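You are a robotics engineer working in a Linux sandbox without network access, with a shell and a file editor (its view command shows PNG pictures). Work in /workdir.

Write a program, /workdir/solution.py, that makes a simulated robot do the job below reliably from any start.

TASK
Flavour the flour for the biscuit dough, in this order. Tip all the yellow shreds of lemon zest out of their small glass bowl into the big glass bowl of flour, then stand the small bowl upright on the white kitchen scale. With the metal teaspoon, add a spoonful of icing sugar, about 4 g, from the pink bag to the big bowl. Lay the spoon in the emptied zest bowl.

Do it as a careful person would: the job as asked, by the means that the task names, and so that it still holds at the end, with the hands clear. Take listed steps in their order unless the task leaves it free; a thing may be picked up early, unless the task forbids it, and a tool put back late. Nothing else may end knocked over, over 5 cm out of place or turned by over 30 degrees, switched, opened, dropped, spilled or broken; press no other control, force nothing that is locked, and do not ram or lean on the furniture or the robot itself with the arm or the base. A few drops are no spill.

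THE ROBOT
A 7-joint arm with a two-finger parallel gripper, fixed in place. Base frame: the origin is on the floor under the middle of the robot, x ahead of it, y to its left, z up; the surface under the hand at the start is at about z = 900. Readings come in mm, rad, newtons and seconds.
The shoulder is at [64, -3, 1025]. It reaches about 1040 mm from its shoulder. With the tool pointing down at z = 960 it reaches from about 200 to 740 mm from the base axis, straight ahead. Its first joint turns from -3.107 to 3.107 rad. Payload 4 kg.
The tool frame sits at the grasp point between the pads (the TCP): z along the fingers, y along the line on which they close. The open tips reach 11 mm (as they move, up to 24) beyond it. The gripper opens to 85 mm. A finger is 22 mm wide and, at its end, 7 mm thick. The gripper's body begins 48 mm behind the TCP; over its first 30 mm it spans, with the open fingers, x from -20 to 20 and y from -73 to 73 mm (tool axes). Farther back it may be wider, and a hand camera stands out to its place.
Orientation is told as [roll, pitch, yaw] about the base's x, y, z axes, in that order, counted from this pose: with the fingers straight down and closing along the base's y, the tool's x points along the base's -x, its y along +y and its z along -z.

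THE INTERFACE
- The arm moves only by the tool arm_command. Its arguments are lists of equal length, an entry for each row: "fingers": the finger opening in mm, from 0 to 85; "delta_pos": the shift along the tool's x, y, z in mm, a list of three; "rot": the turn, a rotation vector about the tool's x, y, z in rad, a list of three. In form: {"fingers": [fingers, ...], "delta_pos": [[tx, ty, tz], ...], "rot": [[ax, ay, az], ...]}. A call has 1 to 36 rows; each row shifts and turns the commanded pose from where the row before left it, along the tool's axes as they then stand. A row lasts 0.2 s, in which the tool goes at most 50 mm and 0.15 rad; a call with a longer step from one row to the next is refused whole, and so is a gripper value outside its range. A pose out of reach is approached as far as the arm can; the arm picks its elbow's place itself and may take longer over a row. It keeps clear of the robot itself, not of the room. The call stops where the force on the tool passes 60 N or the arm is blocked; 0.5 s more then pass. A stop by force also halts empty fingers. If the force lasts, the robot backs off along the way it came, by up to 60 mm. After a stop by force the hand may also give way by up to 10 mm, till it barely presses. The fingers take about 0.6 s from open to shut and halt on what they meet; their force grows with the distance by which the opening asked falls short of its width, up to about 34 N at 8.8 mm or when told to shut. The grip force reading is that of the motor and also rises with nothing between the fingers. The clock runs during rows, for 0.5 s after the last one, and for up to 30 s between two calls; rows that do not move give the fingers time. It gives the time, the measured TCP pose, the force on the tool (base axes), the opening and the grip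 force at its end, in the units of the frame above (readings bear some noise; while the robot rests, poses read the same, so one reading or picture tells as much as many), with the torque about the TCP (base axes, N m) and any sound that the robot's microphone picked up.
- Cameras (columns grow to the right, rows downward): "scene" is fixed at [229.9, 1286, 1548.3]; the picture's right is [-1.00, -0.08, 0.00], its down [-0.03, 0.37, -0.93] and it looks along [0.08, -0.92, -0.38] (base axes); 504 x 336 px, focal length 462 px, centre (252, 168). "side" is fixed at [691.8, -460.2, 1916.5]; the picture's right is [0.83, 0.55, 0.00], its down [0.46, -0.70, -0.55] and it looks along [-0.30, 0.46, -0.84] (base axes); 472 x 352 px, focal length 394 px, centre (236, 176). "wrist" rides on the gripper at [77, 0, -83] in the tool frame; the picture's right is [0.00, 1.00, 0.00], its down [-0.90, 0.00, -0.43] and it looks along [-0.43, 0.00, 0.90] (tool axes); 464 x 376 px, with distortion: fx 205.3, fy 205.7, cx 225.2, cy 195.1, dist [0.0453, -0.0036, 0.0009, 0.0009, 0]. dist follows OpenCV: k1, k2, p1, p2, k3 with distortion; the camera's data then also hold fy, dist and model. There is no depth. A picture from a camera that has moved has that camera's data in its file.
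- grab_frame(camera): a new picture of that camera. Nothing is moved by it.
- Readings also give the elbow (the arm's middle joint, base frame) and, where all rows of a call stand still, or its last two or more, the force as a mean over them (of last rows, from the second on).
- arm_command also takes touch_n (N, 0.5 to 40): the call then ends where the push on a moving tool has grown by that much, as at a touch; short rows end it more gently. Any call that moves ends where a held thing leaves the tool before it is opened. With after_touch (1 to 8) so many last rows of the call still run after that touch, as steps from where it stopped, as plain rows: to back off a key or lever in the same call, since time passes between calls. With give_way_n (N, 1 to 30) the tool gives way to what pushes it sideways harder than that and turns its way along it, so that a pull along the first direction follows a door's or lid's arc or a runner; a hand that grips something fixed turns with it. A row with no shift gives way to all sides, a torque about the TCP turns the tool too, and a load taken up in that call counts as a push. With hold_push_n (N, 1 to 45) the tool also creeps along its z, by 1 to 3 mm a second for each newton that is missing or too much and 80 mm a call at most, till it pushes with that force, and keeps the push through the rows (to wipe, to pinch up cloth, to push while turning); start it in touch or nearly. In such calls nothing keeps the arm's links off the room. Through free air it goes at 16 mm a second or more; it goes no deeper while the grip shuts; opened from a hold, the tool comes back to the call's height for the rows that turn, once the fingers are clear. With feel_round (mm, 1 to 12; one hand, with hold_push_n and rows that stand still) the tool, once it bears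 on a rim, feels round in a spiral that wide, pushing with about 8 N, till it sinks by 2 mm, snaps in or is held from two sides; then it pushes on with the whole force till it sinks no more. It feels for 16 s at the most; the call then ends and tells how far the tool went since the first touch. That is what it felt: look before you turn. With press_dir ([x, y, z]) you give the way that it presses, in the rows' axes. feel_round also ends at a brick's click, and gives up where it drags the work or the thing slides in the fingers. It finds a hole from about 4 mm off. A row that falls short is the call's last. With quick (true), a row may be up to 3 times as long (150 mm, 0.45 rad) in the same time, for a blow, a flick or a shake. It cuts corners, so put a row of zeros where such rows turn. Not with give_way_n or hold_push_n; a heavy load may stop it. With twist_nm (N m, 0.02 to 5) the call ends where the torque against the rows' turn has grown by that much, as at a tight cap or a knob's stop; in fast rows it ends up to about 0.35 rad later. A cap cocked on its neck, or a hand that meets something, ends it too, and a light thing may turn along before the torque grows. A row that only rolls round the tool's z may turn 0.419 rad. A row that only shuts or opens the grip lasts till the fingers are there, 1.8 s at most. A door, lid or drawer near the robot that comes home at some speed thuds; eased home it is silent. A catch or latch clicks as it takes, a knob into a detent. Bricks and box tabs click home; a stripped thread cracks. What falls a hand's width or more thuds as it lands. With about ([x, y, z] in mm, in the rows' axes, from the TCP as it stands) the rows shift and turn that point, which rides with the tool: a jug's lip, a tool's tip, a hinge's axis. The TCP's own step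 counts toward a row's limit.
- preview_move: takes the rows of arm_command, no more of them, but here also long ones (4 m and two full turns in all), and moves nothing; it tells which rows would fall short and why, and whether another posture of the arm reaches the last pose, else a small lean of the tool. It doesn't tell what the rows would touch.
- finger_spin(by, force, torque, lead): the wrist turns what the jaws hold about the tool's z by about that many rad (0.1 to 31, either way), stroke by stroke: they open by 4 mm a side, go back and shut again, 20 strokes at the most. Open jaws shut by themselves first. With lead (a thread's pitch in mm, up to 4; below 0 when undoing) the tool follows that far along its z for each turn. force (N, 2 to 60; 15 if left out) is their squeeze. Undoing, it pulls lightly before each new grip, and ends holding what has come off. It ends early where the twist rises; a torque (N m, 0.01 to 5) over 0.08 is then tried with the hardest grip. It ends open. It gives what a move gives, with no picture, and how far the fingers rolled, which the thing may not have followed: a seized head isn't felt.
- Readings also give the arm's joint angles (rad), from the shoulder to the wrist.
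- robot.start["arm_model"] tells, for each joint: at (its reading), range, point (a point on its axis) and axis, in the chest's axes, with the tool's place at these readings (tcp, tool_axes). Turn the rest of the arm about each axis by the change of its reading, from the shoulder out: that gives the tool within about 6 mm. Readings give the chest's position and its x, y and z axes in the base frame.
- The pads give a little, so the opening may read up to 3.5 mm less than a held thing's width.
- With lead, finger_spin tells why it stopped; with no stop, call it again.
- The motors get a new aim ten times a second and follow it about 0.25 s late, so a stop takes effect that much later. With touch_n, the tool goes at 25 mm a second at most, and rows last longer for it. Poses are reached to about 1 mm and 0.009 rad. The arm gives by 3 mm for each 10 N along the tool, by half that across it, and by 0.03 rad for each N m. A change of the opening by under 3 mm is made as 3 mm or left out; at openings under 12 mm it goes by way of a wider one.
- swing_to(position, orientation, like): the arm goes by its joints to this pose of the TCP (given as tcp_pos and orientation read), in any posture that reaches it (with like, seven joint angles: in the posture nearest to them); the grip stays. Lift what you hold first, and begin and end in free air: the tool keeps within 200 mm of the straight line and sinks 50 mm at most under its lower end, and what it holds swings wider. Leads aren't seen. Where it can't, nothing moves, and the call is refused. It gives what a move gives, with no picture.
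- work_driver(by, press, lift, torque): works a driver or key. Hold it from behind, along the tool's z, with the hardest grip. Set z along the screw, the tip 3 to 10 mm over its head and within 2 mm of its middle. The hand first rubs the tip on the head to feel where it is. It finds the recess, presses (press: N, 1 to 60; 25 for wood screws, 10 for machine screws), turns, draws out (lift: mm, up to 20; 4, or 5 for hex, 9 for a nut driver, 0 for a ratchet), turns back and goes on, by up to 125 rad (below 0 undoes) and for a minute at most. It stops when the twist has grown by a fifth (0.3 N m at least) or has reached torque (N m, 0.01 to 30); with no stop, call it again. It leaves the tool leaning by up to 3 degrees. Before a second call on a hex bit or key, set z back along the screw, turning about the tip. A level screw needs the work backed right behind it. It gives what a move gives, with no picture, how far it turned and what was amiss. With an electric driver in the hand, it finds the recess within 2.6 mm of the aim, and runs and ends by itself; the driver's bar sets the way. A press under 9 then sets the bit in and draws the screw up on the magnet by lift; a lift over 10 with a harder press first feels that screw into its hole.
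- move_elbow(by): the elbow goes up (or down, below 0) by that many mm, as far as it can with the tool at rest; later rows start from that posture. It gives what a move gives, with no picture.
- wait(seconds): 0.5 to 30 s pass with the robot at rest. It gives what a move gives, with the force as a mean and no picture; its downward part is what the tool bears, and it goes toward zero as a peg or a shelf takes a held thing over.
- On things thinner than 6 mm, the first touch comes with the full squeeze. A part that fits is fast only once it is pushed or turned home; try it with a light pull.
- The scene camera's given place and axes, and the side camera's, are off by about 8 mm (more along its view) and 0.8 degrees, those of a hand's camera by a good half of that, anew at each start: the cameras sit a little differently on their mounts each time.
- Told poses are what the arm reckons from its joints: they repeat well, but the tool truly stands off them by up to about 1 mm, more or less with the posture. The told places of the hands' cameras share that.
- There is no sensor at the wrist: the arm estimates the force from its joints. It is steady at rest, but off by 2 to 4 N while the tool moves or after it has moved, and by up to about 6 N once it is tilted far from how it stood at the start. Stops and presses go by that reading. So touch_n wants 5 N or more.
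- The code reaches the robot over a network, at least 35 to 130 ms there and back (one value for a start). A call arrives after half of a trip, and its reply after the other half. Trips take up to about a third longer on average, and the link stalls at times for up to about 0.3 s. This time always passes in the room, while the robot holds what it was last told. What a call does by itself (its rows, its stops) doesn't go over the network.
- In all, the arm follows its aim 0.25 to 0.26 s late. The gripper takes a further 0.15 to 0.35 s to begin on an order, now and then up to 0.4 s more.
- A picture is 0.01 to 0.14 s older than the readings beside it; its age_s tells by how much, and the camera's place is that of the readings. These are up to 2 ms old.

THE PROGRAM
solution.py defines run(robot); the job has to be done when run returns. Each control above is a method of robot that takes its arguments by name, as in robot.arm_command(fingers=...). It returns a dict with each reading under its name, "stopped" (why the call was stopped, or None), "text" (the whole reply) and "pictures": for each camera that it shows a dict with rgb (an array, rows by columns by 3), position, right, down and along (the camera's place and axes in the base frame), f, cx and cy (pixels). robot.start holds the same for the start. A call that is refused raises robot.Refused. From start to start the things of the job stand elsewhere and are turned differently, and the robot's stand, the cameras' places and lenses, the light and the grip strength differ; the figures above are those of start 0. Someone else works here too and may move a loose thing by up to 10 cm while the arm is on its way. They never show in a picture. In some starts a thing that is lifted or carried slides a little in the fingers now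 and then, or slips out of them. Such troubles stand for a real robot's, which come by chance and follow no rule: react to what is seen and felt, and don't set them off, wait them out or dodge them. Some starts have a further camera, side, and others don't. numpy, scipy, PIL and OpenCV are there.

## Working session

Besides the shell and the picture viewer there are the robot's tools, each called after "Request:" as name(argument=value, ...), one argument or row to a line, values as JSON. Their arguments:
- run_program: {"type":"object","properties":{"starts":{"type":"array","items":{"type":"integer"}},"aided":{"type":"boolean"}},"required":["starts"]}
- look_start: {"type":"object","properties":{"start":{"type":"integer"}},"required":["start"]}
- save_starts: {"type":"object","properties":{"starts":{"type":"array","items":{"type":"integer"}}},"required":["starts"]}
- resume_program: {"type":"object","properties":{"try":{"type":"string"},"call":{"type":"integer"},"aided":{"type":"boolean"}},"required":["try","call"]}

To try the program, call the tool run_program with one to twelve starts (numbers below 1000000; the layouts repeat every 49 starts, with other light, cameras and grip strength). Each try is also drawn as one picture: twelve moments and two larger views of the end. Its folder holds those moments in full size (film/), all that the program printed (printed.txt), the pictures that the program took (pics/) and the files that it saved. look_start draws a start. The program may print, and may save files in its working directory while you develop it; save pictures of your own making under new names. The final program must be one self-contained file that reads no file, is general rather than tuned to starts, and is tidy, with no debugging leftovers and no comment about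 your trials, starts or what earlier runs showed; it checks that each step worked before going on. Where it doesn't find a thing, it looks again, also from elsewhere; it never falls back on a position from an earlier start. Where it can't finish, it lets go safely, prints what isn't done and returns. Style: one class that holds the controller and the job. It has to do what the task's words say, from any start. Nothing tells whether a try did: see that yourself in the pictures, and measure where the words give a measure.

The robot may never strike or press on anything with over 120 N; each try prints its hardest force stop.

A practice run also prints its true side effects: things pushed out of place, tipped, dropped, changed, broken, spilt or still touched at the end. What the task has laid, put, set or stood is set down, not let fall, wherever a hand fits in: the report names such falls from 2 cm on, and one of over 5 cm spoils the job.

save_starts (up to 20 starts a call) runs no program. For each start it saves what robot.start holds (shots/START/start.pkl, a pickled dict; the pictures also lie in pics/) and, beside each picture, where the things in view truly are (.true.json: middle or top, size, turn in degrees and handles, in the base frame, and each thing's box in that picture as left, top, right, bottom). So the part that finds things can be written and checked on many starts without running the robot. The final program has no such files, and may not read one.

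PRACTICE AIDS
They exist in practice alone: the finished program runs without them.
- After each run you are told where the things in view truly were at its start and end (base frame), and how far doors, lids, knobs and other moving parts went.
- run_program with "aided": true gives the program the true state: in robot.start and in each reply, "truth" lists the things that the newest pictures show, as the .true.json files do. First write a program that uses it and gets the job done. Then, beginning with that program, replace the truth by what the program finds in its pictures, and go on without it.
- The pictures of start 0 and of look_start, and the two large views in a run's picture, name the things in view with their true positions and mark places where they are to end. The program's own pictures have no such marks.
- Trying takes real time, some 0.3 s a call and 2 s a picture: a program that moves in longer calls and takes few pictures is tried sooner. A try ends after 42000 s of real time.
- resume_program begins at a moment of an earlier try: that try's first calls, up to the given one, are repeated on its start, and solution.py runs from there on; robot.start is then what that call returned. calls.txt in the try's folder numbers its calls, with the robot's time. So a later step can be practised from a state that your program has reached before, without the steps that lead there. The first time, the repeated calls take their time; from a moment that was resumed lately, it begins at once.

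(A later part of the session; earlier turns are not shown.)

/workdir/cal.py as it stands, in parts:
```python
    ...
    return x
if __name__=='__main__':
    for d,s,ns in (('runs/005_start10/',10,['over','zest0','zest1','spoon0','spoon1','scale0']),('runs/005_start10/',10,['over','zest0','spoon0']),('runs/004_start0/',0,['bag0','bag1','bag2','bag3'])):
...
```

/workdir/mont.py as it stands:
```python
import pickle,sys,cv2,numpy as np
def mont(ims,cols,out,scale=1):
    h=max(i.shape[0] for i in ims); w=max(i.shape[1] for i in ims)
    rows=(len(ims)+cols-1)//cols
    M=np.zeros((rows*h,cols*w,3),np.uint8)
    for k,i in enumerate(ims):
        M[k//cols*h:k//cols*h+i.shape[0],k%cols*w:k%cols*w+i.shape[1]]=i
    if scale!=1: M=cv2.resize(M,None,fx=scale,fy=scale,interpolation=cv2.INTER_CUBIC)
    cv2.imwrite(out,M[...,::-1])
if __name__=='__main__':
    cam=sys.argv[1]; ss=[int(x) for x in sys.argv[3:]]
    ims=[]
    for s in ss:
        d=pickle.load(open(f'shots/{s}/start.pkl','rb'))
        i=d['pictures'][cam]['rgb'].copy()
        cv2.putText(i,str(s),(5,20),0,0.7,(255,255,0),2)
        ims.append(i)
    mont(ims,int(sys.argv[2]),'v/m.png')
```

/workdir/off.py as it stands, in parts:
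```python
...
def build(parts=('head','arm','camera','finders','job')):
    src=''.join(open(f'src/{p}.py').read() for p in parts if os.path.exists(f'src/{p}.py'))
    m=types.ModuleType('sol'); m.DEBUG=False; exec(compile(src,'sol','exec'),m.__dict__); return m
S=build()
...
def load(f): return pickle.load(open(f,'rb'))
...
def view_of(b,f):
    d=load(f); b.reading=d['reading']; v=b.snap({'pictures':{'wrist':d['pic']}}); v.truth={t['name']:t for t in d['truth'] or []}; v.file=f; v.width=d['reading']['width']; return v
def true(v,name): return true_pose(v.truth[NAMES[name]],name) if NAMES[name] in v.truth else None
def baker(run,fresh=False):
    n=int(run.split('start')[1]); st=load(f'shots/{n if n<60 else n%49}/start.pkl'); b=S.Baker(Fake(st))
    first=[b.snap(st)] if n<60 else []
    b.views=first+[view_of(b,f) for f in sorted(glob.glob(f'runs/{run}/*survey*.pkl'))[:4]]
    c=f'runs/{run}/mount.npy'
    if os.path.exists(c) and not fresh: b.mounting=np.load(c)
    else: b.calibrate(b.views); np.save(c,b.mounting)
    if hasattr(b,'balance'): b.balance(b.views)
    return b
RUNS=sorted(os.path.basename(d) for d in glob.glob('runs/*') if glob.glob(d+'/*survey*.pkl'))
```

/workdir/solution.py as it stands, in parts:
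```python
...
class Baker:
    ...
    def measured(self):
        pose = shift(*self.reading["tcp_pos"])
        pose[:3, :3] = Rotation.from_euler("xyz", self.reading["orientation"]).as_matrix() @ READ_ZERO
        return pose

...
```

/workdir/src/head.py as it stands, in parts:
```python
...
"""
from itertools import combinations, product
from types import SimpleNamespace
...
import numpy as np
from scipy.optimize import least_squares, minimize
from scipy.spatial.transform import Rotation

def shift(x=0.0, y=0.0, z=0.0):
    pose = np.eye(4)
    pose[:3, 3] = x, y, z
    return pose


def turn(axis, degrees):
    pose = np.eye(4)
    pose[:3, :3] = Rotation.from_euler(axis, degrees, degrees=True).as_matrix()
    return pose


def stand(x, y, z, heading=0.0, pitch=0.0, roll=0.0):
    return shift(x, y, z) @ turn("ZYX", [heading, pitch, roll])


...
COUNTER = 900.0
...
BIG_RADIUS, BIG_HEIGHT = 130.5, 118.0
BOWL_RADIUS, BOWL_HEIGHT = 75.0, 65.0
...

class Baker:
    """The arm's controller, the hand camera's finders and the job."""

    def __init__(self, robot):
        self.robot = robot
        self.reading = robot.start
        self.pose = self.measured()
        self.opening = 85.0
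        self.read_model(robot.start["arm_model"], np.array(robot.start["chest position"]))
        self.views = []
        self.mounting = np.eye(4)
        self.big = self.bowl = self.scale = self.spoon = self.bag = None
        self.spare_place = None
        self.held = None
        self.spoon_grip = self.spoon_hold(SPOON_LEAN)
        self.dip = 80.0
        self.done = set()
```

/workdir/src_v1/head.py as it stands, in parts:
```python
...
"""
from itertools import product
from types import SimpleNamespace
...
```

```bash
cd /workdir && python - <<'E'
s=open('/workdir/src/head.py').read()
s=s.replace("from itertools import combinations, product","from itertools import product")
s=s.replace("from scipy.optimize import least_squares, minimize\n","")
s=s.replace('''def stand(x, y, z, heading=0.0, pitch=0.0, roll=0.0):
    return shift(x, y, z) @ turn("ZYX", [heading, pitch, roll])
''','''def stands(rows):
    """A pose for each row of x, y, z, heading, pitch and roll."""
    poses = np.tile(np.eye(4), (len(rows), 1, 1))
    poses[:, :3, 3] = rows[:, :3]
    poses[:, :3, :3] = Rotation.from_euler("ZYX", rows[:, 3:], degrees=True).as_matrix()
    return poses


def stand(x, y, z, heading=0.0, pitch=0.0, roll=0.0):
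    return stands(np.array([[x, y, z, heading, pitch, roll]], float))[0]
''')
s=s.replace('''class Baker:''','''#SHAPES

class Baker:''')
s=s.replace("        self.mounting = np.eye(4)\n","        self.mounting = np.eye(4)\n        self.white = np.full(3, 170.0)\n        self.random = np.random.default_rng(0)\n")
open('/workdir/src/head.py','w').write(s)
E
cat > src/shapes.py <<'E'

def ring(radius, height, count=36):
    angles = np.linspace(0, 2 * np.pi, count + 1)
    return np.c_[radius * np.cos(angles), radius * np.sin(angles), np.full(count + 1, height)]


def trace(corners, step):
    """Points about step apart along the line through the corners."""
    pieces = [np.linspace(a, b, max(1, round(np.linalg.norm(np.subtract(b, a)) / step)), endpoint=False)
              for a, b in zip(corners, corners[1:])]
    return np.vstack([*pieces, corners[-1]])


def oblong(x, y, z, half_x, half_y, step):
    return trace([(x + i * half_x, y + j * half_y, z) for i, j in ((1, 1), (-1, 1), (-1, -1), (1, -1), (1, 1))], step)


def both_sides(line):
    return [np.array(line, float), np.multiply(line, (1, -1, 1))]


def shape(lines, patches=(), turns=0):
    """A thing's edges, and its patches as (tint, weight, points); turns is how far either way its heading is open."""
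    joined = np.concatenate([np.arange(len(line)) > 0 for line in lines])[1:]
    points = np.vstack([*lines, *(points for _, _, points in patches)])
    return SimpleNamespace(points=np.c_[points, np.ones(len(points))], joined=joined, patches=patches, turns=turns)


# Tints are the logarithms of brightness, red over green and blue over green, against the counter's: mean, spread.
TINTS = {"blue": ((-0.7, -0.5, 0.26), (0.6, 0.2, 0.15)), "zest": ((-0.08, 0.12, -0.42), (0.25, 0.06, 0.16)),
         "grey": ((-0.3, 0.02, -0.03), (1.0, 0.07, 0.09)), "counter": ((-0.05, 0.0, 0.0), (0.2, 0.04, 0.05)),
         "paper": ((-0.3, 0.08, -0.13), (0.3, 0.05, 0.07)), "pink": ((-0.4, 0.5, 0.2), (0.5, 0.2, 0.15)),
         "white": ((0.1, 0.03, -0.04), (0.15, 0.04, 0.04)), "black": ((-1.3, 0.0, 0.0), (0.6, 0.2, 0.2))}
HOLLOW = [(23, 0, 0), (21.5, 4.5, 0), (17, 8.7, 0), (10, 12, 0), (2, 14, 0), (-5, 14.5, 0), (-12, 13, 0),
          (-18, 9.5, 0), (-22, 4, 0)]
HANDLE = [(-27, 2, 2), (-40, 2, 3.5), (-60, 2.5, 1), (-85, 4, -5), (-105, 4.2, -8.5), (-116, 3.5, -8.5)]
SHAPES = {
    "big": shape([ring(BIG_RADIUS, BIG_HEIGHT)],
                 [("blue", 1, ring(115, BIG_HEIGHT, 16)), ("blue", -0.5, ring(145, BIG_HEIGHT, 16))]),
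    "bowl": shape([ring(74, BOWL_HEIGHT), ring(66, 48)]),
    "scale": shape([oblong(0, -18, 0, 85, 110, 20), oblong(0, -101, 0, 30, 12, 12)],
                   [("black", 0.2, [(55, -104, 0)]), ("white", 0.3, oblong(0, 0, 0, 60, 60, 60))], 180),
    "bag": shape([oblong(0, 0, 143, 46, 33, 8)], [("paper", 0.5, oblong(0, 0, 138, 39, 26, 14))], 90),
    "spoon": shape([*both_sides(HOLLOW), *both_sides(trace(HANDLE, 9))],
                   [("grey", 0.3, trace([(15, 0, 0), (-110, 0, -8)], 18))], 180),
}
FINGERS = shape([*both_sides(trace([(11, 49.5, 11), (11, 42.5, 11), (-11, 42.5, 11), (-11, 42.5, -26), (11, 42.5, -26),
                                    (11, 49.5, -26), (11, 49.5, 11)], 3))])

E
cat > src/camera.py <<'E'
    # ---- The hand camera ----

    def snap(self, reply=None):
        """A view from the hand camera."""
        picture = (reply or self.robot.grab_frame(camera="wrist"))["pictures"]["wrist"]
        told = shift(*picture["position"])
        told[:3, :3] = Rotation.from_matrix(np.transpose([picture[k] for k in ("right", "down", "along")])).as_matrix()
        return SimpleNamespace(picture=picture, rgb=picture["rgb"].astype(np.float32), told=told, maps={},
                               tool=self.measured(), width=self.reading["width"])

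    def pixels(self, view, points, poses=np.eye(4)):
        """The columns and rows of points, each (x, y, z, 1), for one pose of their frame or a row of them."""
        local = (np.linalg.inv(view.told @ self.mounting)[:3] @ poses).astype(np.float32)
        x, y, z = np.moveaxis(local @ np.float32(points).T, -2, 0)
        x, y = (np.clip(side / np.maximum(z, 1e-3), -2, 2) for side in (x, y))
        k1, k2, p1, p2, k3 = map(float, view.picture["dist"])
        f, fy, cx, cy = (float(view.picture[key]) for key in ("f", "fy", "cx", "cy"))
        square = x * x + y * y
        swell = 1 + square * (k1 + square * (k2 + square * k3)) + 2 * (p1 * y + p2 * x)
        return cx + f * (x * swell + p2 * square), cy + fy * (y * swell + p1 * square)

    def cover(self, view, corners, pose):
        """The pixels within the hull of the corners."""
        hull = cv2.convexHull(np.dstack(self.pixels(view, np.c_[corners, np.ones(len(corners))], pose)))
        return cv2.fillConvexPoly(np.zeros(view.rgb.shape[:2], np.uint8), np.int32(hull.round()), 1) > 0

    def clear(self, view):
        """The pixels that the gripper leaves free."""
        half = view.width / 2
        tip = 26 - 14 * (half / 42.5) ** 2
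        hidden = self.cover(view, list(product((-35, 20), (-45, 45), (-48, -60))), view.tool)
        for side in (-1, 1):
            for part in (((half - 1, tip), (half + 14, tip), (half + 14, -40), (half - 1, tip - 45)),
                         ((half, tip - 40), (half + 45, tip - 50), (75, -55), (half / 2, -55))):
                hidden |= self.cover(view, [(x, side * y, z) for x in (-13, 13) for y, z in part], view.tool)
        return ~hidden

    def colours(self, view, blur=1.0):
        light = np.log((cv2.GaussianBlur(view.rgb, (0, 0), blur) + 4) / (self.white + 4)).astype(np.float32)
        return np.dstack([light.mean(-1), light[..., 0] - light[..., 1], light[..., 2] - light[..., 1]])

    def chart(self, view, kind, blur):
        """A map of how much each pixel has a tint, or of its edge's strength and doubled direction."""
        if (kind, blur) not in view.maps:
            if kind in TINTS:
                mean, spread = TINTS[kind]
                chart = np.exp(-0.5 * (((self.colours(view) - mean) / spread) ** 2).sum(-1, keepdims=True))
            else:
                down, right = np.gradient(cv2.GaussianBlur(view.rgb / self.white, (0, 0), 0.7), axis=(0, 1))
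                doubled = ((right + 1j * down) ** 2).mean(-1)
                doubled /= np.abs(doubled) + EDGE ** 2
                chart = np.dstack([doubled.real, doubled.imag])
            if kind != "hand":
                chart = chart * self.clear(view)[..., None]
            view.maps[kind, blur] = cv2.GaussianBlur(chart.astype(np.float32), (0, 0), blur)
        return view.maps[kind, blur]

    def rate(self, view, thing, poses, blur):
        """For each pose, how well the thing's lines lie along edges in the view and its patches on their tints."""
        u, v = self.pixels(view, thing.points, poses)
        end = len(thing.joined) + 1
        line = u[:, :end] + 1j * v[:, :end]
        along = np.diff(line)[:, thing.joined]
        middle = line[:, :-1][:, thing.joined] + along / 2
        edges = cv2.remap(self.chart(view, "hand" if thing is FINGERS else "edges", blur),
                          middle.real.copy(), middle.imag.copy(), cv2.INTER_LINEAR)
        along = along ** 2 / (np.abs(along) ** 2 + 1e-6)
        marks = -(edges[..., 0] * along.real + edges[..., 1] * along.imag).mean(1)
        for tint, weight, points in thing.patches:
            start, end = end, end + len(points)
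            marks += weight * cv2.remap(self.chart(view, tint, blur), u[:, start:end], v[:, start:end],
                                        cv2.INTER_LINEAR).mean(1)
        return marks

    def match(self, views, thing, base, spread, count, after=np.eye(4)):
        """The pose within spread of base that fits the views best, and its mark.

        Random poses are rated on blurred maps; the best of them then climb on ever sharper ones.
        """
        def marks(rows, blur):
            poses = base @ stands(rows) @ after
            return np.concatenate([np.mean([self.rate(view, thing, poses[k:k + 5000], blur) for view in views], 0)
                                   for k in range(0, len(poses), 5000)])

        rows = self.random.uniform(-1, 1, (count, 6)) * spread
        rows = rows[np.argsort(-marks(rows, 3))[:40]]
        for size, blur in ((6, 3), (4, 3), (3, 2), (2, 2), (1.5, 1), (1, 1), (0.6, 1), (0.3, 1)):
            steps = self.random.normal(size=(len(rows), 40, 6)) * np.minimum(size, np.multiply(spread, size / 12))
            steps[:, 0] = 0
            tries = np.clip(rows[:, None] + steps, np.negative(spread), spread)
            rated = marks(tries.reshape(-1, 6), blur).reshape(len(rows), -1)
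            rows = tries[np.arange(len(rows)), rated.argmax(1)]
        best = rated.max(1).argmax()
        return base @ stand(*rows[best]) @ after, rated.max()

    def calibrate(self, views):
        """Takes the counter's colour, and the camera's true place on its mount from the open fingers' edges."""
        floor = np.array([(x, y, COUNTER, 1) for x in range(280, 640, 4) for y in range(-400, 560, 4)])
        seen = np.vstack([cv2.remap(view.rgb * self.clear(view)[..., None], *self.pixels(view, floor, np.eye(4)[None]),
                                    cv2.INTER_NEAREST)[0] for view in views])
        self.white = np.median(seen[seen.min(1) > 30], axis=0)
        hand = np.linalg.inv(views[0].told) @ views[0].tool
        alike = [SimpleNamespace(**{**vars(view), "told": np.eye(4), "maps": {}}) for view in views]
        self.mounting = np.eye(4)
        seen, mark = self.match(alike, FINGERS, np.eye(4), (14, 14, 22, 1.2, 0, 0), 20000, hand)
        self.mounting = hand @ np.linalg.inv(seen)
        return mark

E
cat > mk.py <<'E'
import sys,os
def source(*extra):
    r=lambda p: open(f'/workdir/src/{p}.py').read() if os.path.exists(f'/workdir/src/{p}.py') else ''
    return r('head').replace('#SHAPES\n',r('shapes'))+''.join(r(p) for p in ('arm','camera','finders','job')+extra)
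if __name__=='__main__': open('/workdir/solution.py','w').write(source(*sys.argv[1:]))
E
python - <<'E'
s=open('/workdir/off.py').read()
s=s.replace("""    src=''.join(open(f'src/{p}.py').read() for p in parts if os.path.exists(f'src/{p}.py'))""","    import mk; src=mk.source()")
s=s.replace("m.DEBUG=False;","m.DEBUG=False; m.EDGE=0.04;")
s=s.replace("""    c=f'runs/{run}/mount.npy'
    if os.path.exists(c) and not fresh: b.mounting=np.load(c)
    else: b.calibrate(b.views); np.save(c,b.mounting)
    if hasattr(b,'balance'): b.balance(b.views)
""","""    c=f'runs/{run}/cal.pkl'
    if os.path.exists(c) and not fresh: b.mounting,b.white=load(c)
    else: b.mark=b.calibrate(b.views); pickle.dump((b.mounting,b.white),open(c,'wb'))
""")
s+='''
def draw(b,v,thing,pose,k=3,col=(255,0,0),im=None,gamma=1):
    if im is None: im=cv2.resize(np.uint8(255*(v.rgb/255)**gamma),None,fx=k,fy=k,interpolation=cv2.INTER_CUBIC)
    u,w=b.pixels(v,thing.points,pose); P=np.int32(np.c_[(u+.5)*k,(w+.5)*k]); n=len(thing.joined)+1
    for p in P[:n]: cv2.circle(im,tuple(map(int,p)),1,col,-1)
    for p in P[n:]: cv2.circle(im,tuple(map(int,p)),2,(0,255,0),1)
    return im
def crop(b,v,thing,pose,size=450,pad=12,second=None,text=''):
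    u,w=b.pixels(v,thing.points,pose); c=np.array([(u.min()+u.max())/2,(w.min()+w.max())/2]); h=max(np.ptp(u),np.ptp(w))/2+pad
    k=size/(2*h); M=np.array([[k,0,size/2-k*c[0]],[0,k,size/2-k*c[1]]]); im=cv2.warpAffine(np.uint8(v.rgb),M,(size,size),flags=cv2.INTER_CUBIC)
    n=len(thing.joined)+1
    for ps,col in ((second,(0,255,255)),(pose,(255,0,0))):
        if ps is None: continue
        u,w=b.pixels(v,thing.points,ps); P=np.int32(np.round(np.c_[u,w,np.ones(len(u))]@M.T))
        for p in P[:n]: cv2.circle(im,tuple(map(int,p)),1,col,-1)
        if ps is pose:
            for p in P[n:]: cv2.circle(im,tuple(map(int,p)),2,(0,255,0),1)
    cv2.putText(im,v.file.split('/')[1][4:]+' '+os.path.basename(v.file)[:3]+' '+text,(5,15),0,0.45,(255,255,0),1)
    return im
def six(p): return np.r_[p[:3,3],S.Rotation.from_matrix(p[:3,:3]).as_euler('ZYX',degrees=True)]
'''
open('/workdir/off.py','w').write(s)
E
cat > t/c1.py <<'E'
import sys; sys.path.insert(0,'.')
from off import *
np.set_printoptions(suppress=True,linewidth=200)
D=[]
for r in RUNS:
    t=time.time(); b=baker(r,True); m=np.load(f'runs/{r}/mount.npy')
    P=np.array([[0,50,90,1],[0,0,280,1]]).T
    d=((b.mounting-m)@P).T[:,:3]; D.append(d)
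    print(r,six(b.mounting).round(1),six(m).round(1),round(b.mark,2),d.round(1).tolist(),round(time.time()-t,1))
print(np.median(D,0),np.median(np.abs(D-np.median(D,0)),0)*1.5)
E
python t/c1.py
```

```text
018_start1 [-1.2 -8.5  0.8 -0.4  0.  -0. ] [-0.5 -9.   0.5 -0.4  0.3 -0.4] 0.56 [[-1.1, -0.1, 0.7], [-2.2, -1.4, 0.3]] 0.4
018_start2 [5.7 2.1 4.8 0.  0.  0. ] [ 4.7  4.9  5.3 -0.2  0.4  0.1] 0.55 [[0.2, -2.6, -0.6], [-0.8, -2.1, -0.5]] 0.4
018_start3 [ 2.6 -0.6  8.5  0.1  0.  -0. ] [ 2.6 -0.4  9.2 -0.   0.3 -0.5] 0.57 [[-0.7, -0.9, -0.3], [-1.7, -2.6, -0.7]] 0.4
018_start4 [ 1.2 -0.2  6.4  0.3  0.   0. ] [ 2.  -0.4  5.8 -0.1  0.6 -0.2] 0.55 [[-2.0, -0.1, 0.7], [-3.5, -0.6, 0.6]] 0.4
019_start11 [-0.1  1.9  2.4  0.1  0.   0. ] [-0.   3.1  0.7  0.1  0.1  0.3] 0.55 [[-0.2, -0.8, 1.4], [-0.3, 0.1, 1.7]] 0.4
019_start5 [ 1.5 -2.4 -5.3 -0.3  0.   0. ] [ 0.6 -2.3 -6.4 -0.5  0.4  0. ] 0.59 [[0.1, -0.1, 1.1], [-1.1, -0.1, 1.1]] 0.4
019_start6 [-0.9 -3.   0.9 -0.1  0.  -0. ] [ 0.5 -2.5 -0.2  0.  -0.3 -0.1] 0.56 [[-1.0, -0.6, 1.1], [-0.2, -0.8, 1.0]] 0.4
019_start7 [ 5.  -3.3  8.4  0.6  0.  -0. ] [ 4.8 -3.6  6.8  0.4  0.4  0.2] 0.55 [[-0.5, 0.6, 1.5], [-1.7, 1.2, 1.7]] 0.4
019_start8 [-3.8  5.1  6.9 -0.2  0.  -0. ] [-2.3  5.7  6.7 -0.  -0.1 -0.1] 0.56 [[-1.1, -0.7, 0.2], [-0.8, -1.0, 0.2]] 0.4
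019_start9 [-1.5 -1.9  9.  -0.6  0.   0. ] [ 1.2 -0.1  9.2 -0.  -0.6  0. ] 0.58 [[-1.2, -1.7, -0.3], [0.2, -1.5, -0.2]] 0.4
020_start13 [-2.9  1.7  0.7  0.   0.  -0. ] [-2.5  3.3  0.7 -0.2  0.3 -0.1] 0.6 [[-1.0, -1.8, 0.0], [-1.9, -2.1, -0.1]] 0.4
020_start15 [ 1.7  4.8 -0.6  0.1  0.  -0. ] [ 3.   3.2 -2.3  0.1  0.1 -0.3] 0.59 [[-1.4, 1.2, 1.9], [-1.8, 0.2, 1.7]] 0.4
020_start19 [  2.7   6.4 -12.1  -0.1   0.    0. ] [0. 0. 0. 0. 0. 0.] 0.6 [[2.8, 6.4, -12.1], [2.7, 6.4, -12.1]] 0.4
020_start25 [ 2.3 -1.6  3.3 -0.3  0.  -0. ] [ 2.3 -0.6  2.8 -0.3  0.3  0.5] 0.55 [[-0.5, -0.2, 0.1], [-1.3, 1.3, 0.5]] 0.4
020_start26 [ 4.6 -4.1 -6.3  0.6  0.   0. ] [ 3.7 -3.1 -7.2  0.3  0.4  0.2] 0.59 [[0.0, -0.6, 0.7], [-1.0, 0.2, 0.9]] 0.4
020_start28 [-0.8 -0.  -0.9 -0.1  0.  -0. ] [-0.3  0.9 -0.9 -0.  -0.1  0.2] 0.59 [[-0.3, -0.6, -0.2], [-0.2, 0.0, 0.0]] 0.4
021_start34 [ 0.4 -2.3 12.7  0.4  0.   0. ] [ 0.7 -1.4 12.2  0.3  0.2  0.2] 0.57 [[-0.8, -0.6, 0.3], [-1.4, -0.1, 0.5]] 0.4
021_start35 [-0.5 -3.2  0.2  0.5  0.   0. ] [ 2.1 -4.5  0.1  0.6 -0.2 -0.2] 0.59 [[-2.2, 0.9, 0.4], [-1.6, 0.2, 0.2]] 0.4
021_start37 [-0.4  2.3 -0.8 -0.2  0.  -0. ] [ 0.7  2.4 -0.7 -0.1 -0.2 -0.2] 0.6 [[-0.7, -0.5, 0.1], [0.0, -1.2, -0.1]] 0.4
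021_start38 [ 0.2 -5.9 11.3 -0.3  0.  -0. ] [-1.8 -4.6 10.1 -0.2  0.4  0.1] 0.55 [[1.3, -1.1, 1.1], [-0.0, -0.7, 1.2]] 0.4
021_start39 [-3.5 -3.3 11.5 -0.2  0.   0. ] [-1.6 -3.  11.3 -0.1 -0.  -0.3] 0.55 [[-1.8, -0.8, 0.4], [-1.7, -1.8, 0.2]] 0.4
021_start40 [ 2.2  0.7 -0.9 -0.1  0.   0. ] [ 3.5  2.5 -0.7  0.2 -0.1  0. ] 0.58 [[-1.0, -1.8, -0.2], [-0.9, -1.8, -0.2]] 0.4
021_start46 [ 3.1 -4.2  3.3 -0.9  0.  -0. ] [ 6.  -1.6  3.8 -0.2 -0.8  0.1] 0.59 [[-1.1, -2.5, -0.6], [0.8, -2.3, -0.5]] 0.4
021_start47 [ 0.5  2.6 -5.2 -0.4  0.   0. ] [ 1.5  3.2 -5.3 -0.4 -0.  -0.3] 0.6 [[-0.9, -1.1, 0.4], [-0.8, -2.1, 0.1]] 0.4
[[-0.83084081 -0.64735923  0.33934408]
 [-0.94674554 -0.74996452  0.17606854]] [[0.57703035 0.71583316 0.7785771 ]
 [1.14278938 1.40749187 0.58268845]]
```

```bash
cd /workdir && cat > t/ov.py <<'E'
import sys; sys.path.insert(0,'.')
from off import *
name=sys.argv[1]; ims=[]
for pat in sys.argv[2:]:
    for f in sorted(glob.glob('runs/'+pat+'.pkl')):
        b=baker(f.split('/')[1]); v=view_of(b,f); p=true(v,name)
        if p is not None: ims.append(crop(b,v,S.SHAPES[name],p))
mont(ims[:16],4,'v/m.png')
E
python t/ov.py bowl '020_start2[58]/*=bowl' '020_start13/*=bowl' && cp v/m.png v/m1.png; python t/ov.py spoon '020_start28/*=spoon' '021_start4[067]/*=spoon' '021_start35/*=spoon' '020_start13/*=spoon'
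```

```text
(no output)
```

View /workdir/v/m1.png

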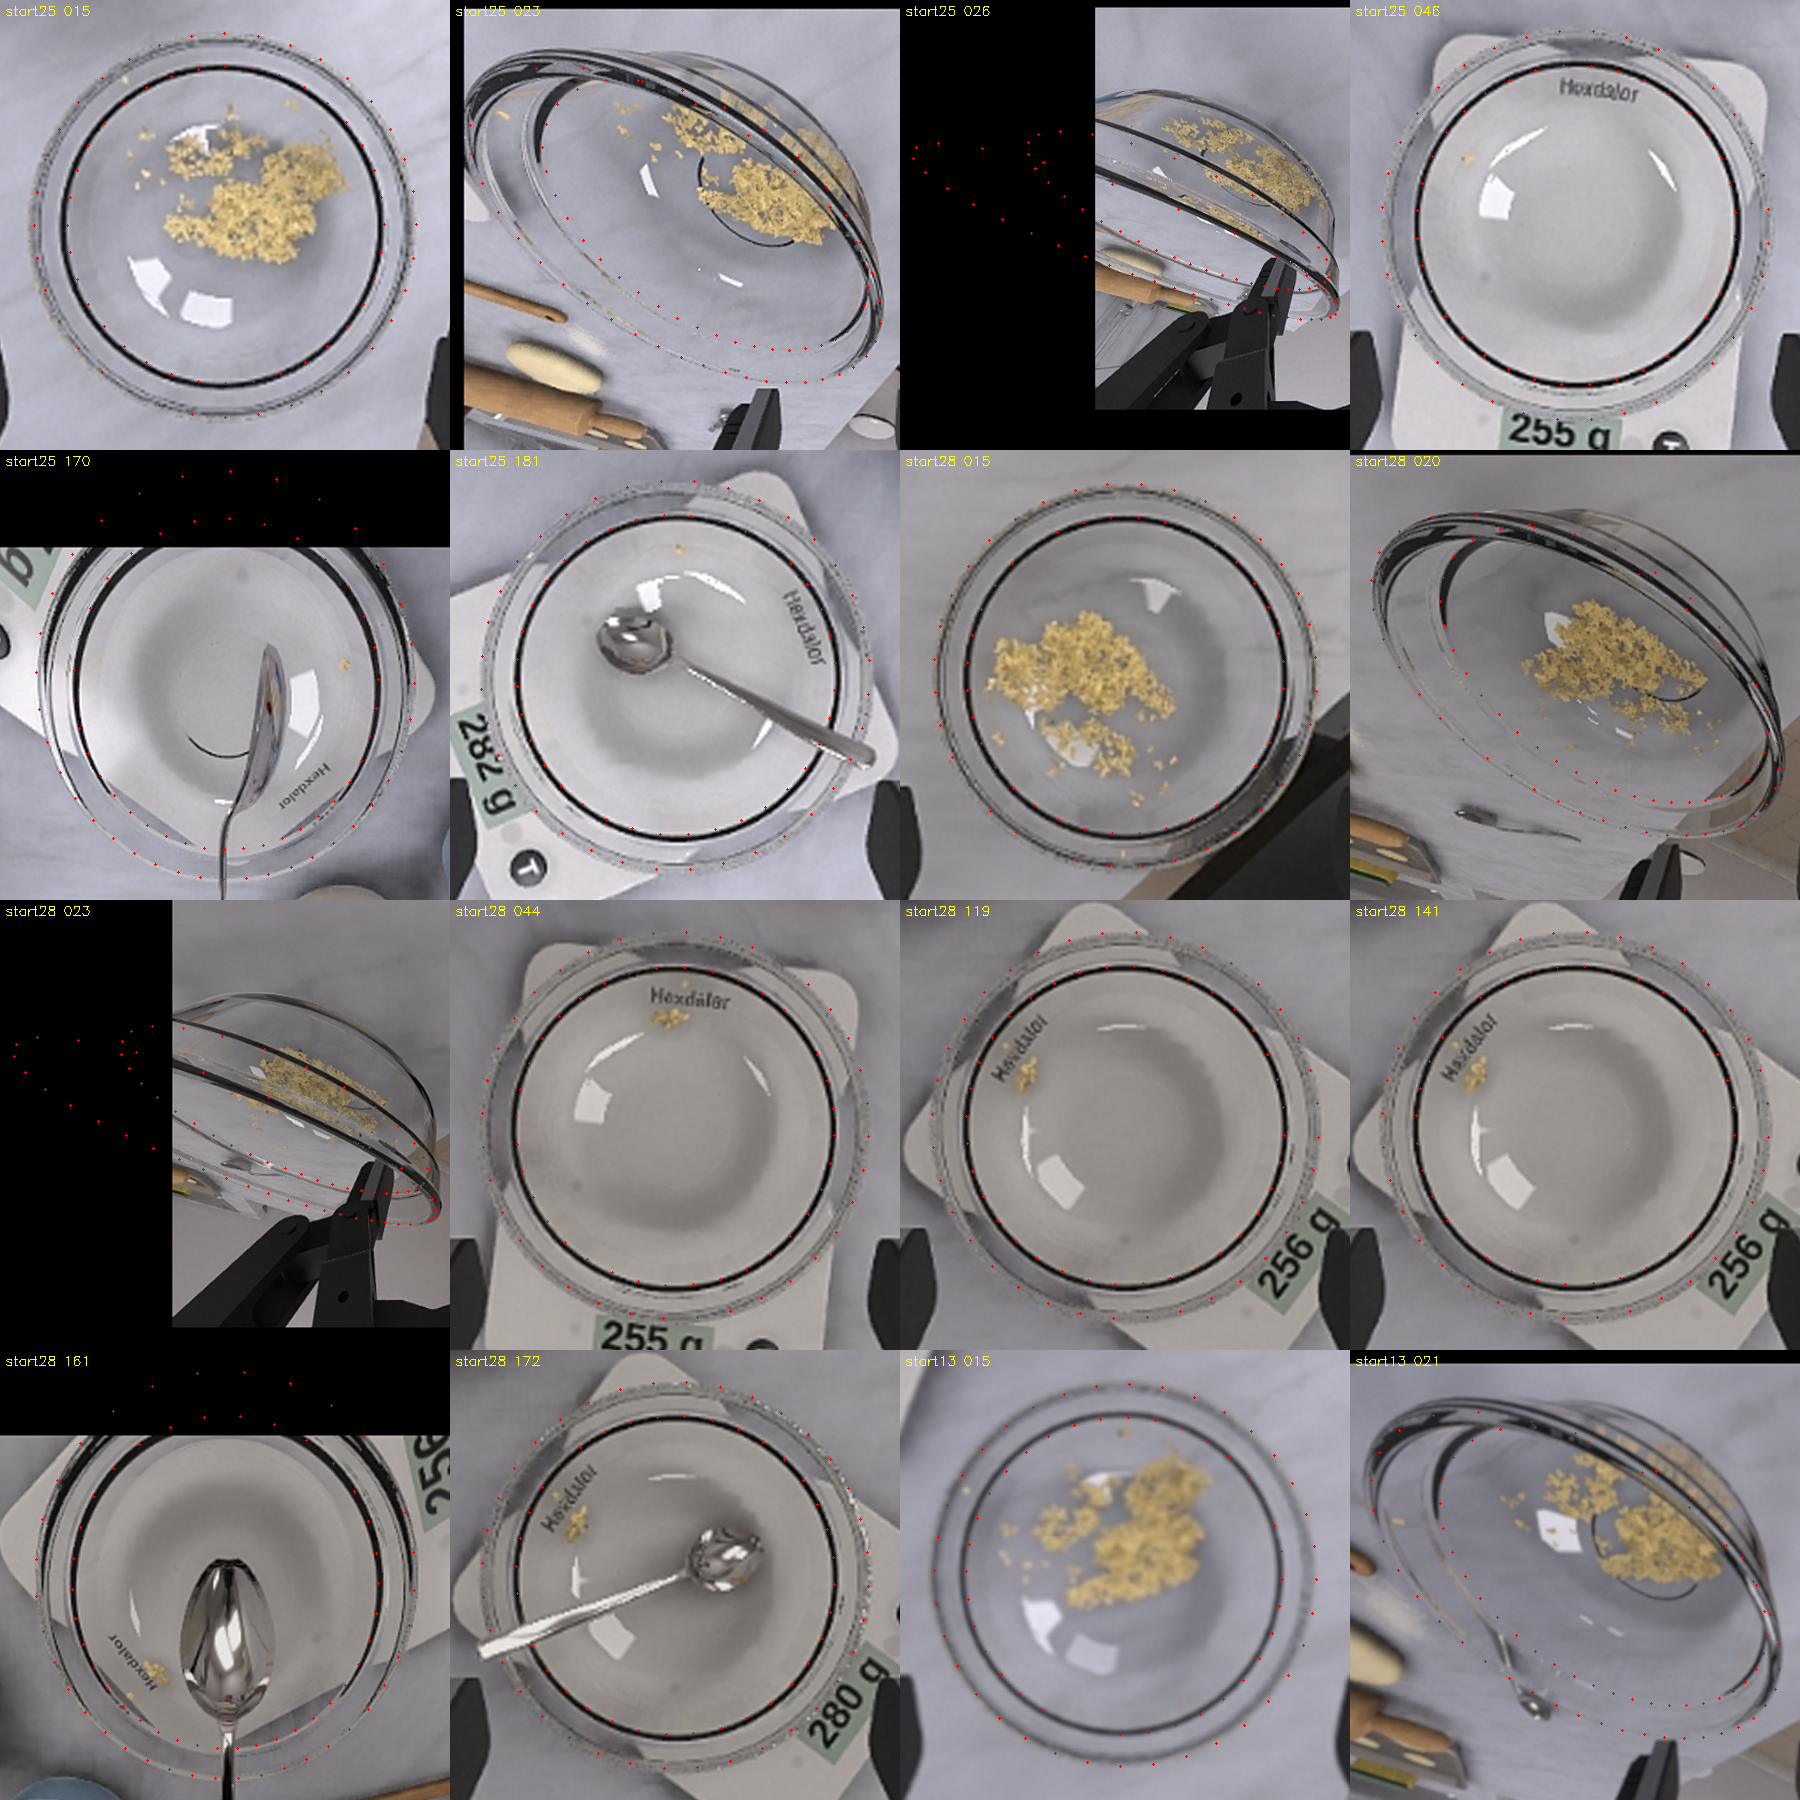

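View /workdir/v/m.png

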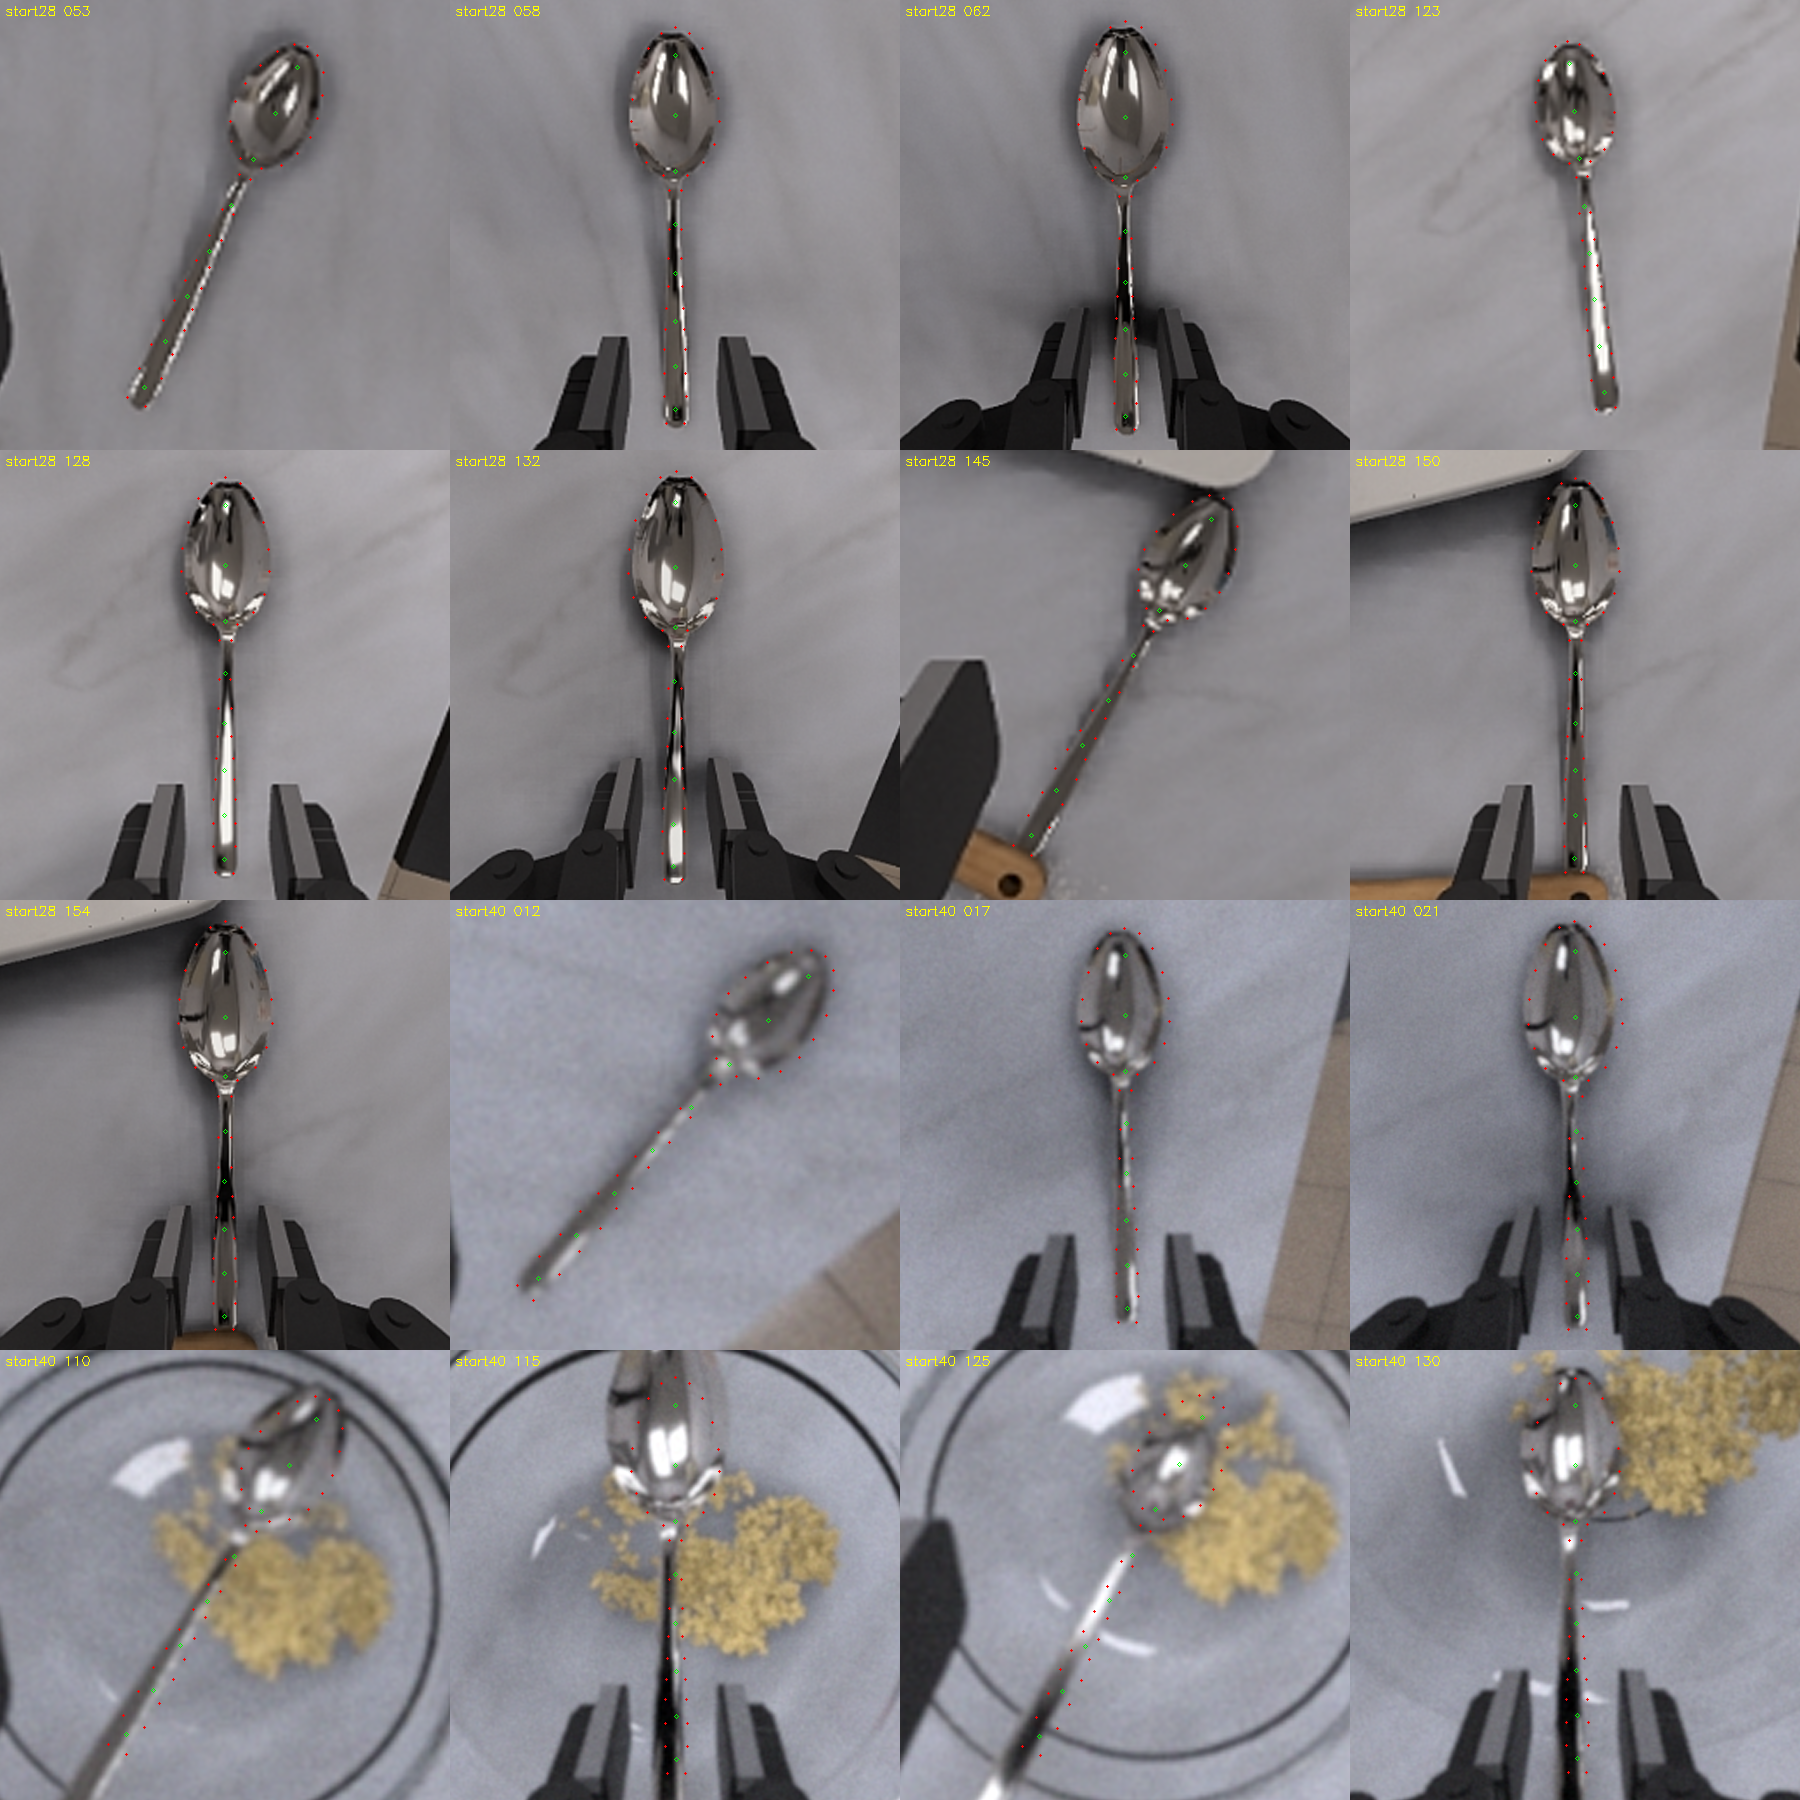

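```bash
cd /workdir && python t/ov.py bag '020_start*/*locate*=bag' '021_start3[45]/*=bag' && cp v/m.png v/m1.png; python t/ov.py scale '020_start*/*=scale'; grep -n "Setback\|SLID\|tilt" runs/021_start40/printed.txt runs/020_start28/printed.txt | cut -c1-200; awk '{print $1,$2,$3,$4,$5,$6,$7,$12,$13,$14,$NF}' runs/021_start40/log.txt | sed -n 68,92p
```

```text
runs/021_start40/printed.txt:3:SLID [-5.  -0.9  0.5] -0.08783014423666913 w 8.1
runs/021_start40/printed.txt:5:SLID [-4.6  0.5  0.6] 1.195721250245568 w 7.5
runs/021_start40/printed.txt:7:SLID [-6.5  0.5 -1.1] 3.198323387057439 w 7.2
runs/021_start40/printed.txt:9:spoon tilt 7
runs/021_start40/printed.txt:11:spoon tilt 35
runs/021_start40/printed.txt:12:MOVED spoon 4.47213595499958 {'name': 'teaspoon', 'centre': [396.0, 198.0, 942.0], 'size': [140.0, 29.0, 14.0], 'yaw': -100.0, 'tilt': 16, 'foot_top_z': [916.0, 967.0],
runs/021_start40/printed.txt:14:spoon tilt 36
runs/021_start40/printed.txt:16:spoon tilt 38
runs/021_start40/printed.txt:18:spoon tilt 35
runs/021_start40/printed.txt:20:spoon tilt 38
runs/021_start40/printed.txt:22:spoon tilt 33
runs/021_start40/printed.txt:24:spoon tilt 35
runs/020_start28/printed.txt:1:locate big {'name': 'glass mixing bowl', 'centre': [480.0, -130.0, 959.0], 'size': [261.0, 261.0, 118.0], 'yaw': -90.0, 'tilt': 0, 'foot_top_z': [900.0, 1018.0]}
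runs/020_start28/printed.txt:3:locate bowl {'name': 'zest bowl', 'centre': [330.0, 105.0, 933.0], 'size': [150.0, 150.0, 65.0], 'yaw': 3.0, 'tilt': 0, 'foot_top_z': [900.0, 965.0]}
runs/020_start28/printed.txt:4:locate bowl {'name': 'zest bowl', 'centre': [656.0, 107.0, 951.0], 'size': [150.0, 150.0, 65.0], 'yaw': -84.0, 'tilt': 0, 'foot_top_z': [918.0, 983.0]}
runs/020_start28/printed.txt:5:locate big {'name': 'glass mixing bowl', 'centre': [480.0, -130.0, 959.0], 'size': [261.0, 261.0, 118.0], 'yaw': -90.0, 'tilt': 0, 'foot_top_z': [900.0, 1018.0]}
runs/020_start28/printed.txt:6:locate bag {'name': 'bag of icing sugar', 'centre': [403.0, -337.0, 969.0], 'size': [91.0, 64.0, 138.0], 'yaw': -172.0, 'tilt': 0, 'foot_top_z': [900.0, 1038.0]}
runs/020_start28/printed.txt:7:locate spoon {'name': 'teaspoon', 'centre': [388.0, 428.0, 907.0], 'size': [140.0, 29.0, 14.0], 'yaw': 20.0, 'tilt': 0, 'foot_top_z': [900.0, 914.0], 'handles': [[370.0,
runs/020_start28/printed.txt:9:SLID [-7.7  0.3 -0.2] 1.0563299677416396 w 7.6
runs/020_start28/printed.txt:11:SLID [-11.8  -0.4  -3.2] 7.146881402033069 w 6.7
runs/020_start28/printed.txt:12:Setback: the spoon has slid too far in the fingers
runs/020_start28/printed.txt:13:locate bowl {'name': 'zest bowl', 'centre': [656.0, 107.0, 951.0], 'size': [150.0, 150.0, 65.0], 'yaw': -84.0, 'tilt': 0, 'foot_top_z': [918.0, 983.0]}
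runs/020_start28/printed.txt:14:locate spoon {'name': 'teaspoon', 'centre': [330.0, 110.0, 907.0], 'size': [140.0, 29.0, 14.0], 'yaw': -74.0, 'tilt': 5, 'foot_top_z': [899.0, 915.0], 'handles': [[324.
runs/020_start28/printed.txt:15:Setback: the held thing left the tool; the commanded pose is now the measured one
runs/020_start28/printed.txt:16:locate bowl {'name': 'zest bowl', 'centre': [656.0, 107.0, 951.0], 'size': [150.0, 150.0, 65.0], 'yaw': -84.0, 'tilt': 0, 'foot_top_z': [918.0, 983.0]}
runs/020_start28/printed.txt:17:locate spoon {'name': 'teaspoon', 'centre': [544.0, 256.0, 907.0], 'size': [140.0, 29.0, 14.0], 'yaw': -100.0, 'tilt': 5, 'foot_top_z': [899.0, 915.0], 'handles': [[547
runs/020_start28/printed.txt:18:locate bowl {'name': 'zest bowl', 'centre': [656.0, 107.0, 951.0], 'size': [150.0, 150.0, 65.0], 'yaw': -84.0, 'tilt': 0, 'foot_top_z': [918.0, 983.0]}
90 arm_c t196 [ 489. 218. 1162.] w 7.2 q extra/lcd/look_from/begin/move
92 arm_c t197 [ 490. 217. 1200.] w 7.2 q extra/scoop/begin/rise/move
93 swing t202 [ 366. -299. 1200.] w 7.2 q extra/scoop/begin/swing
94 arm_c t203 [ 366. -298. 1120.] w 7.2 q extra/scoop/begin/move
97 arm_c t204 [ 367. -298. 1201.] w 7.2 q free_hand/set_spoon_down/begin/rise/move
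98 swing t208 [ 387. 176. 1200.] w 7.2 q free_hand/set_spoon_down/begin/swing
99 arm_c t211 [387. 175. 980.] F 7.2 q [ free_hand/set_spoon_down/begin/move
100 arm_c t212 [388. 178. 938.] F 3.2 q [ free_hand/set_spoon_down/move
101 arm_c t213 [388. 178. 938.] F 3.2 q [ free_hand/set_spoon_down/move
102 arm_c t215 [388. 178. 938.] F 24.1 q [ free_hand/set_spoon_down/let_go/fingers/move
103 arm_c t216 [388. 178. 978.] F 24.1 q [ free_hand/set_spoon_down/withdraw/move
104 arm_c t218 [ 387. 178. 1121.] w 24.1 q free_hand/rise/move
105 arm_c t220 [ 387. 178. 1120.] w 85.3 q locate/fingers/move
106 swing t223 [ 345. -313. 1142.] w 85.3 q locate/look_from/begin/swing
108 swing t228 [ 361. 147. 1120.] w 85.3 q take_spoon/locate/look_from/begin/swing
109 arm_c t229 [ 361. 147. 1061.] w 85.3 q take_spoon/locate/look_from/begin/move
111 arm_c t231 [ 360. 147. 1062.] w 24.1 q take_spoon/fingers/move
112 arm_c t232 [ 360. 147. 1121.] w 24.1 q take_spoon/begin/rise/move
113 swing t234 [ 391. 193. 1120.] w 24.1 q take_spoon/begin/swing
114 arm_c t235 [391. 193. 971.] F 24.1 q [ take_spoon/begin/move
116 arm_c t236 [391. 193. 940.] F 24.1 q [ take_spoon/move
117 arm_c t239 [391. 192. 930.] F 23.5 q [ take_spoon/move
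118 arm_c t241 [391. 193. 985.] F 24.1 q [ free_hand/withdraw/move
119 arm_c t242 [ 391. 193. 1120.] w 24.1 q free_hand/rise/move
120 arm_c t244 [ 391. 193. 1120.] w 85.3 q locate/fingers/move
```

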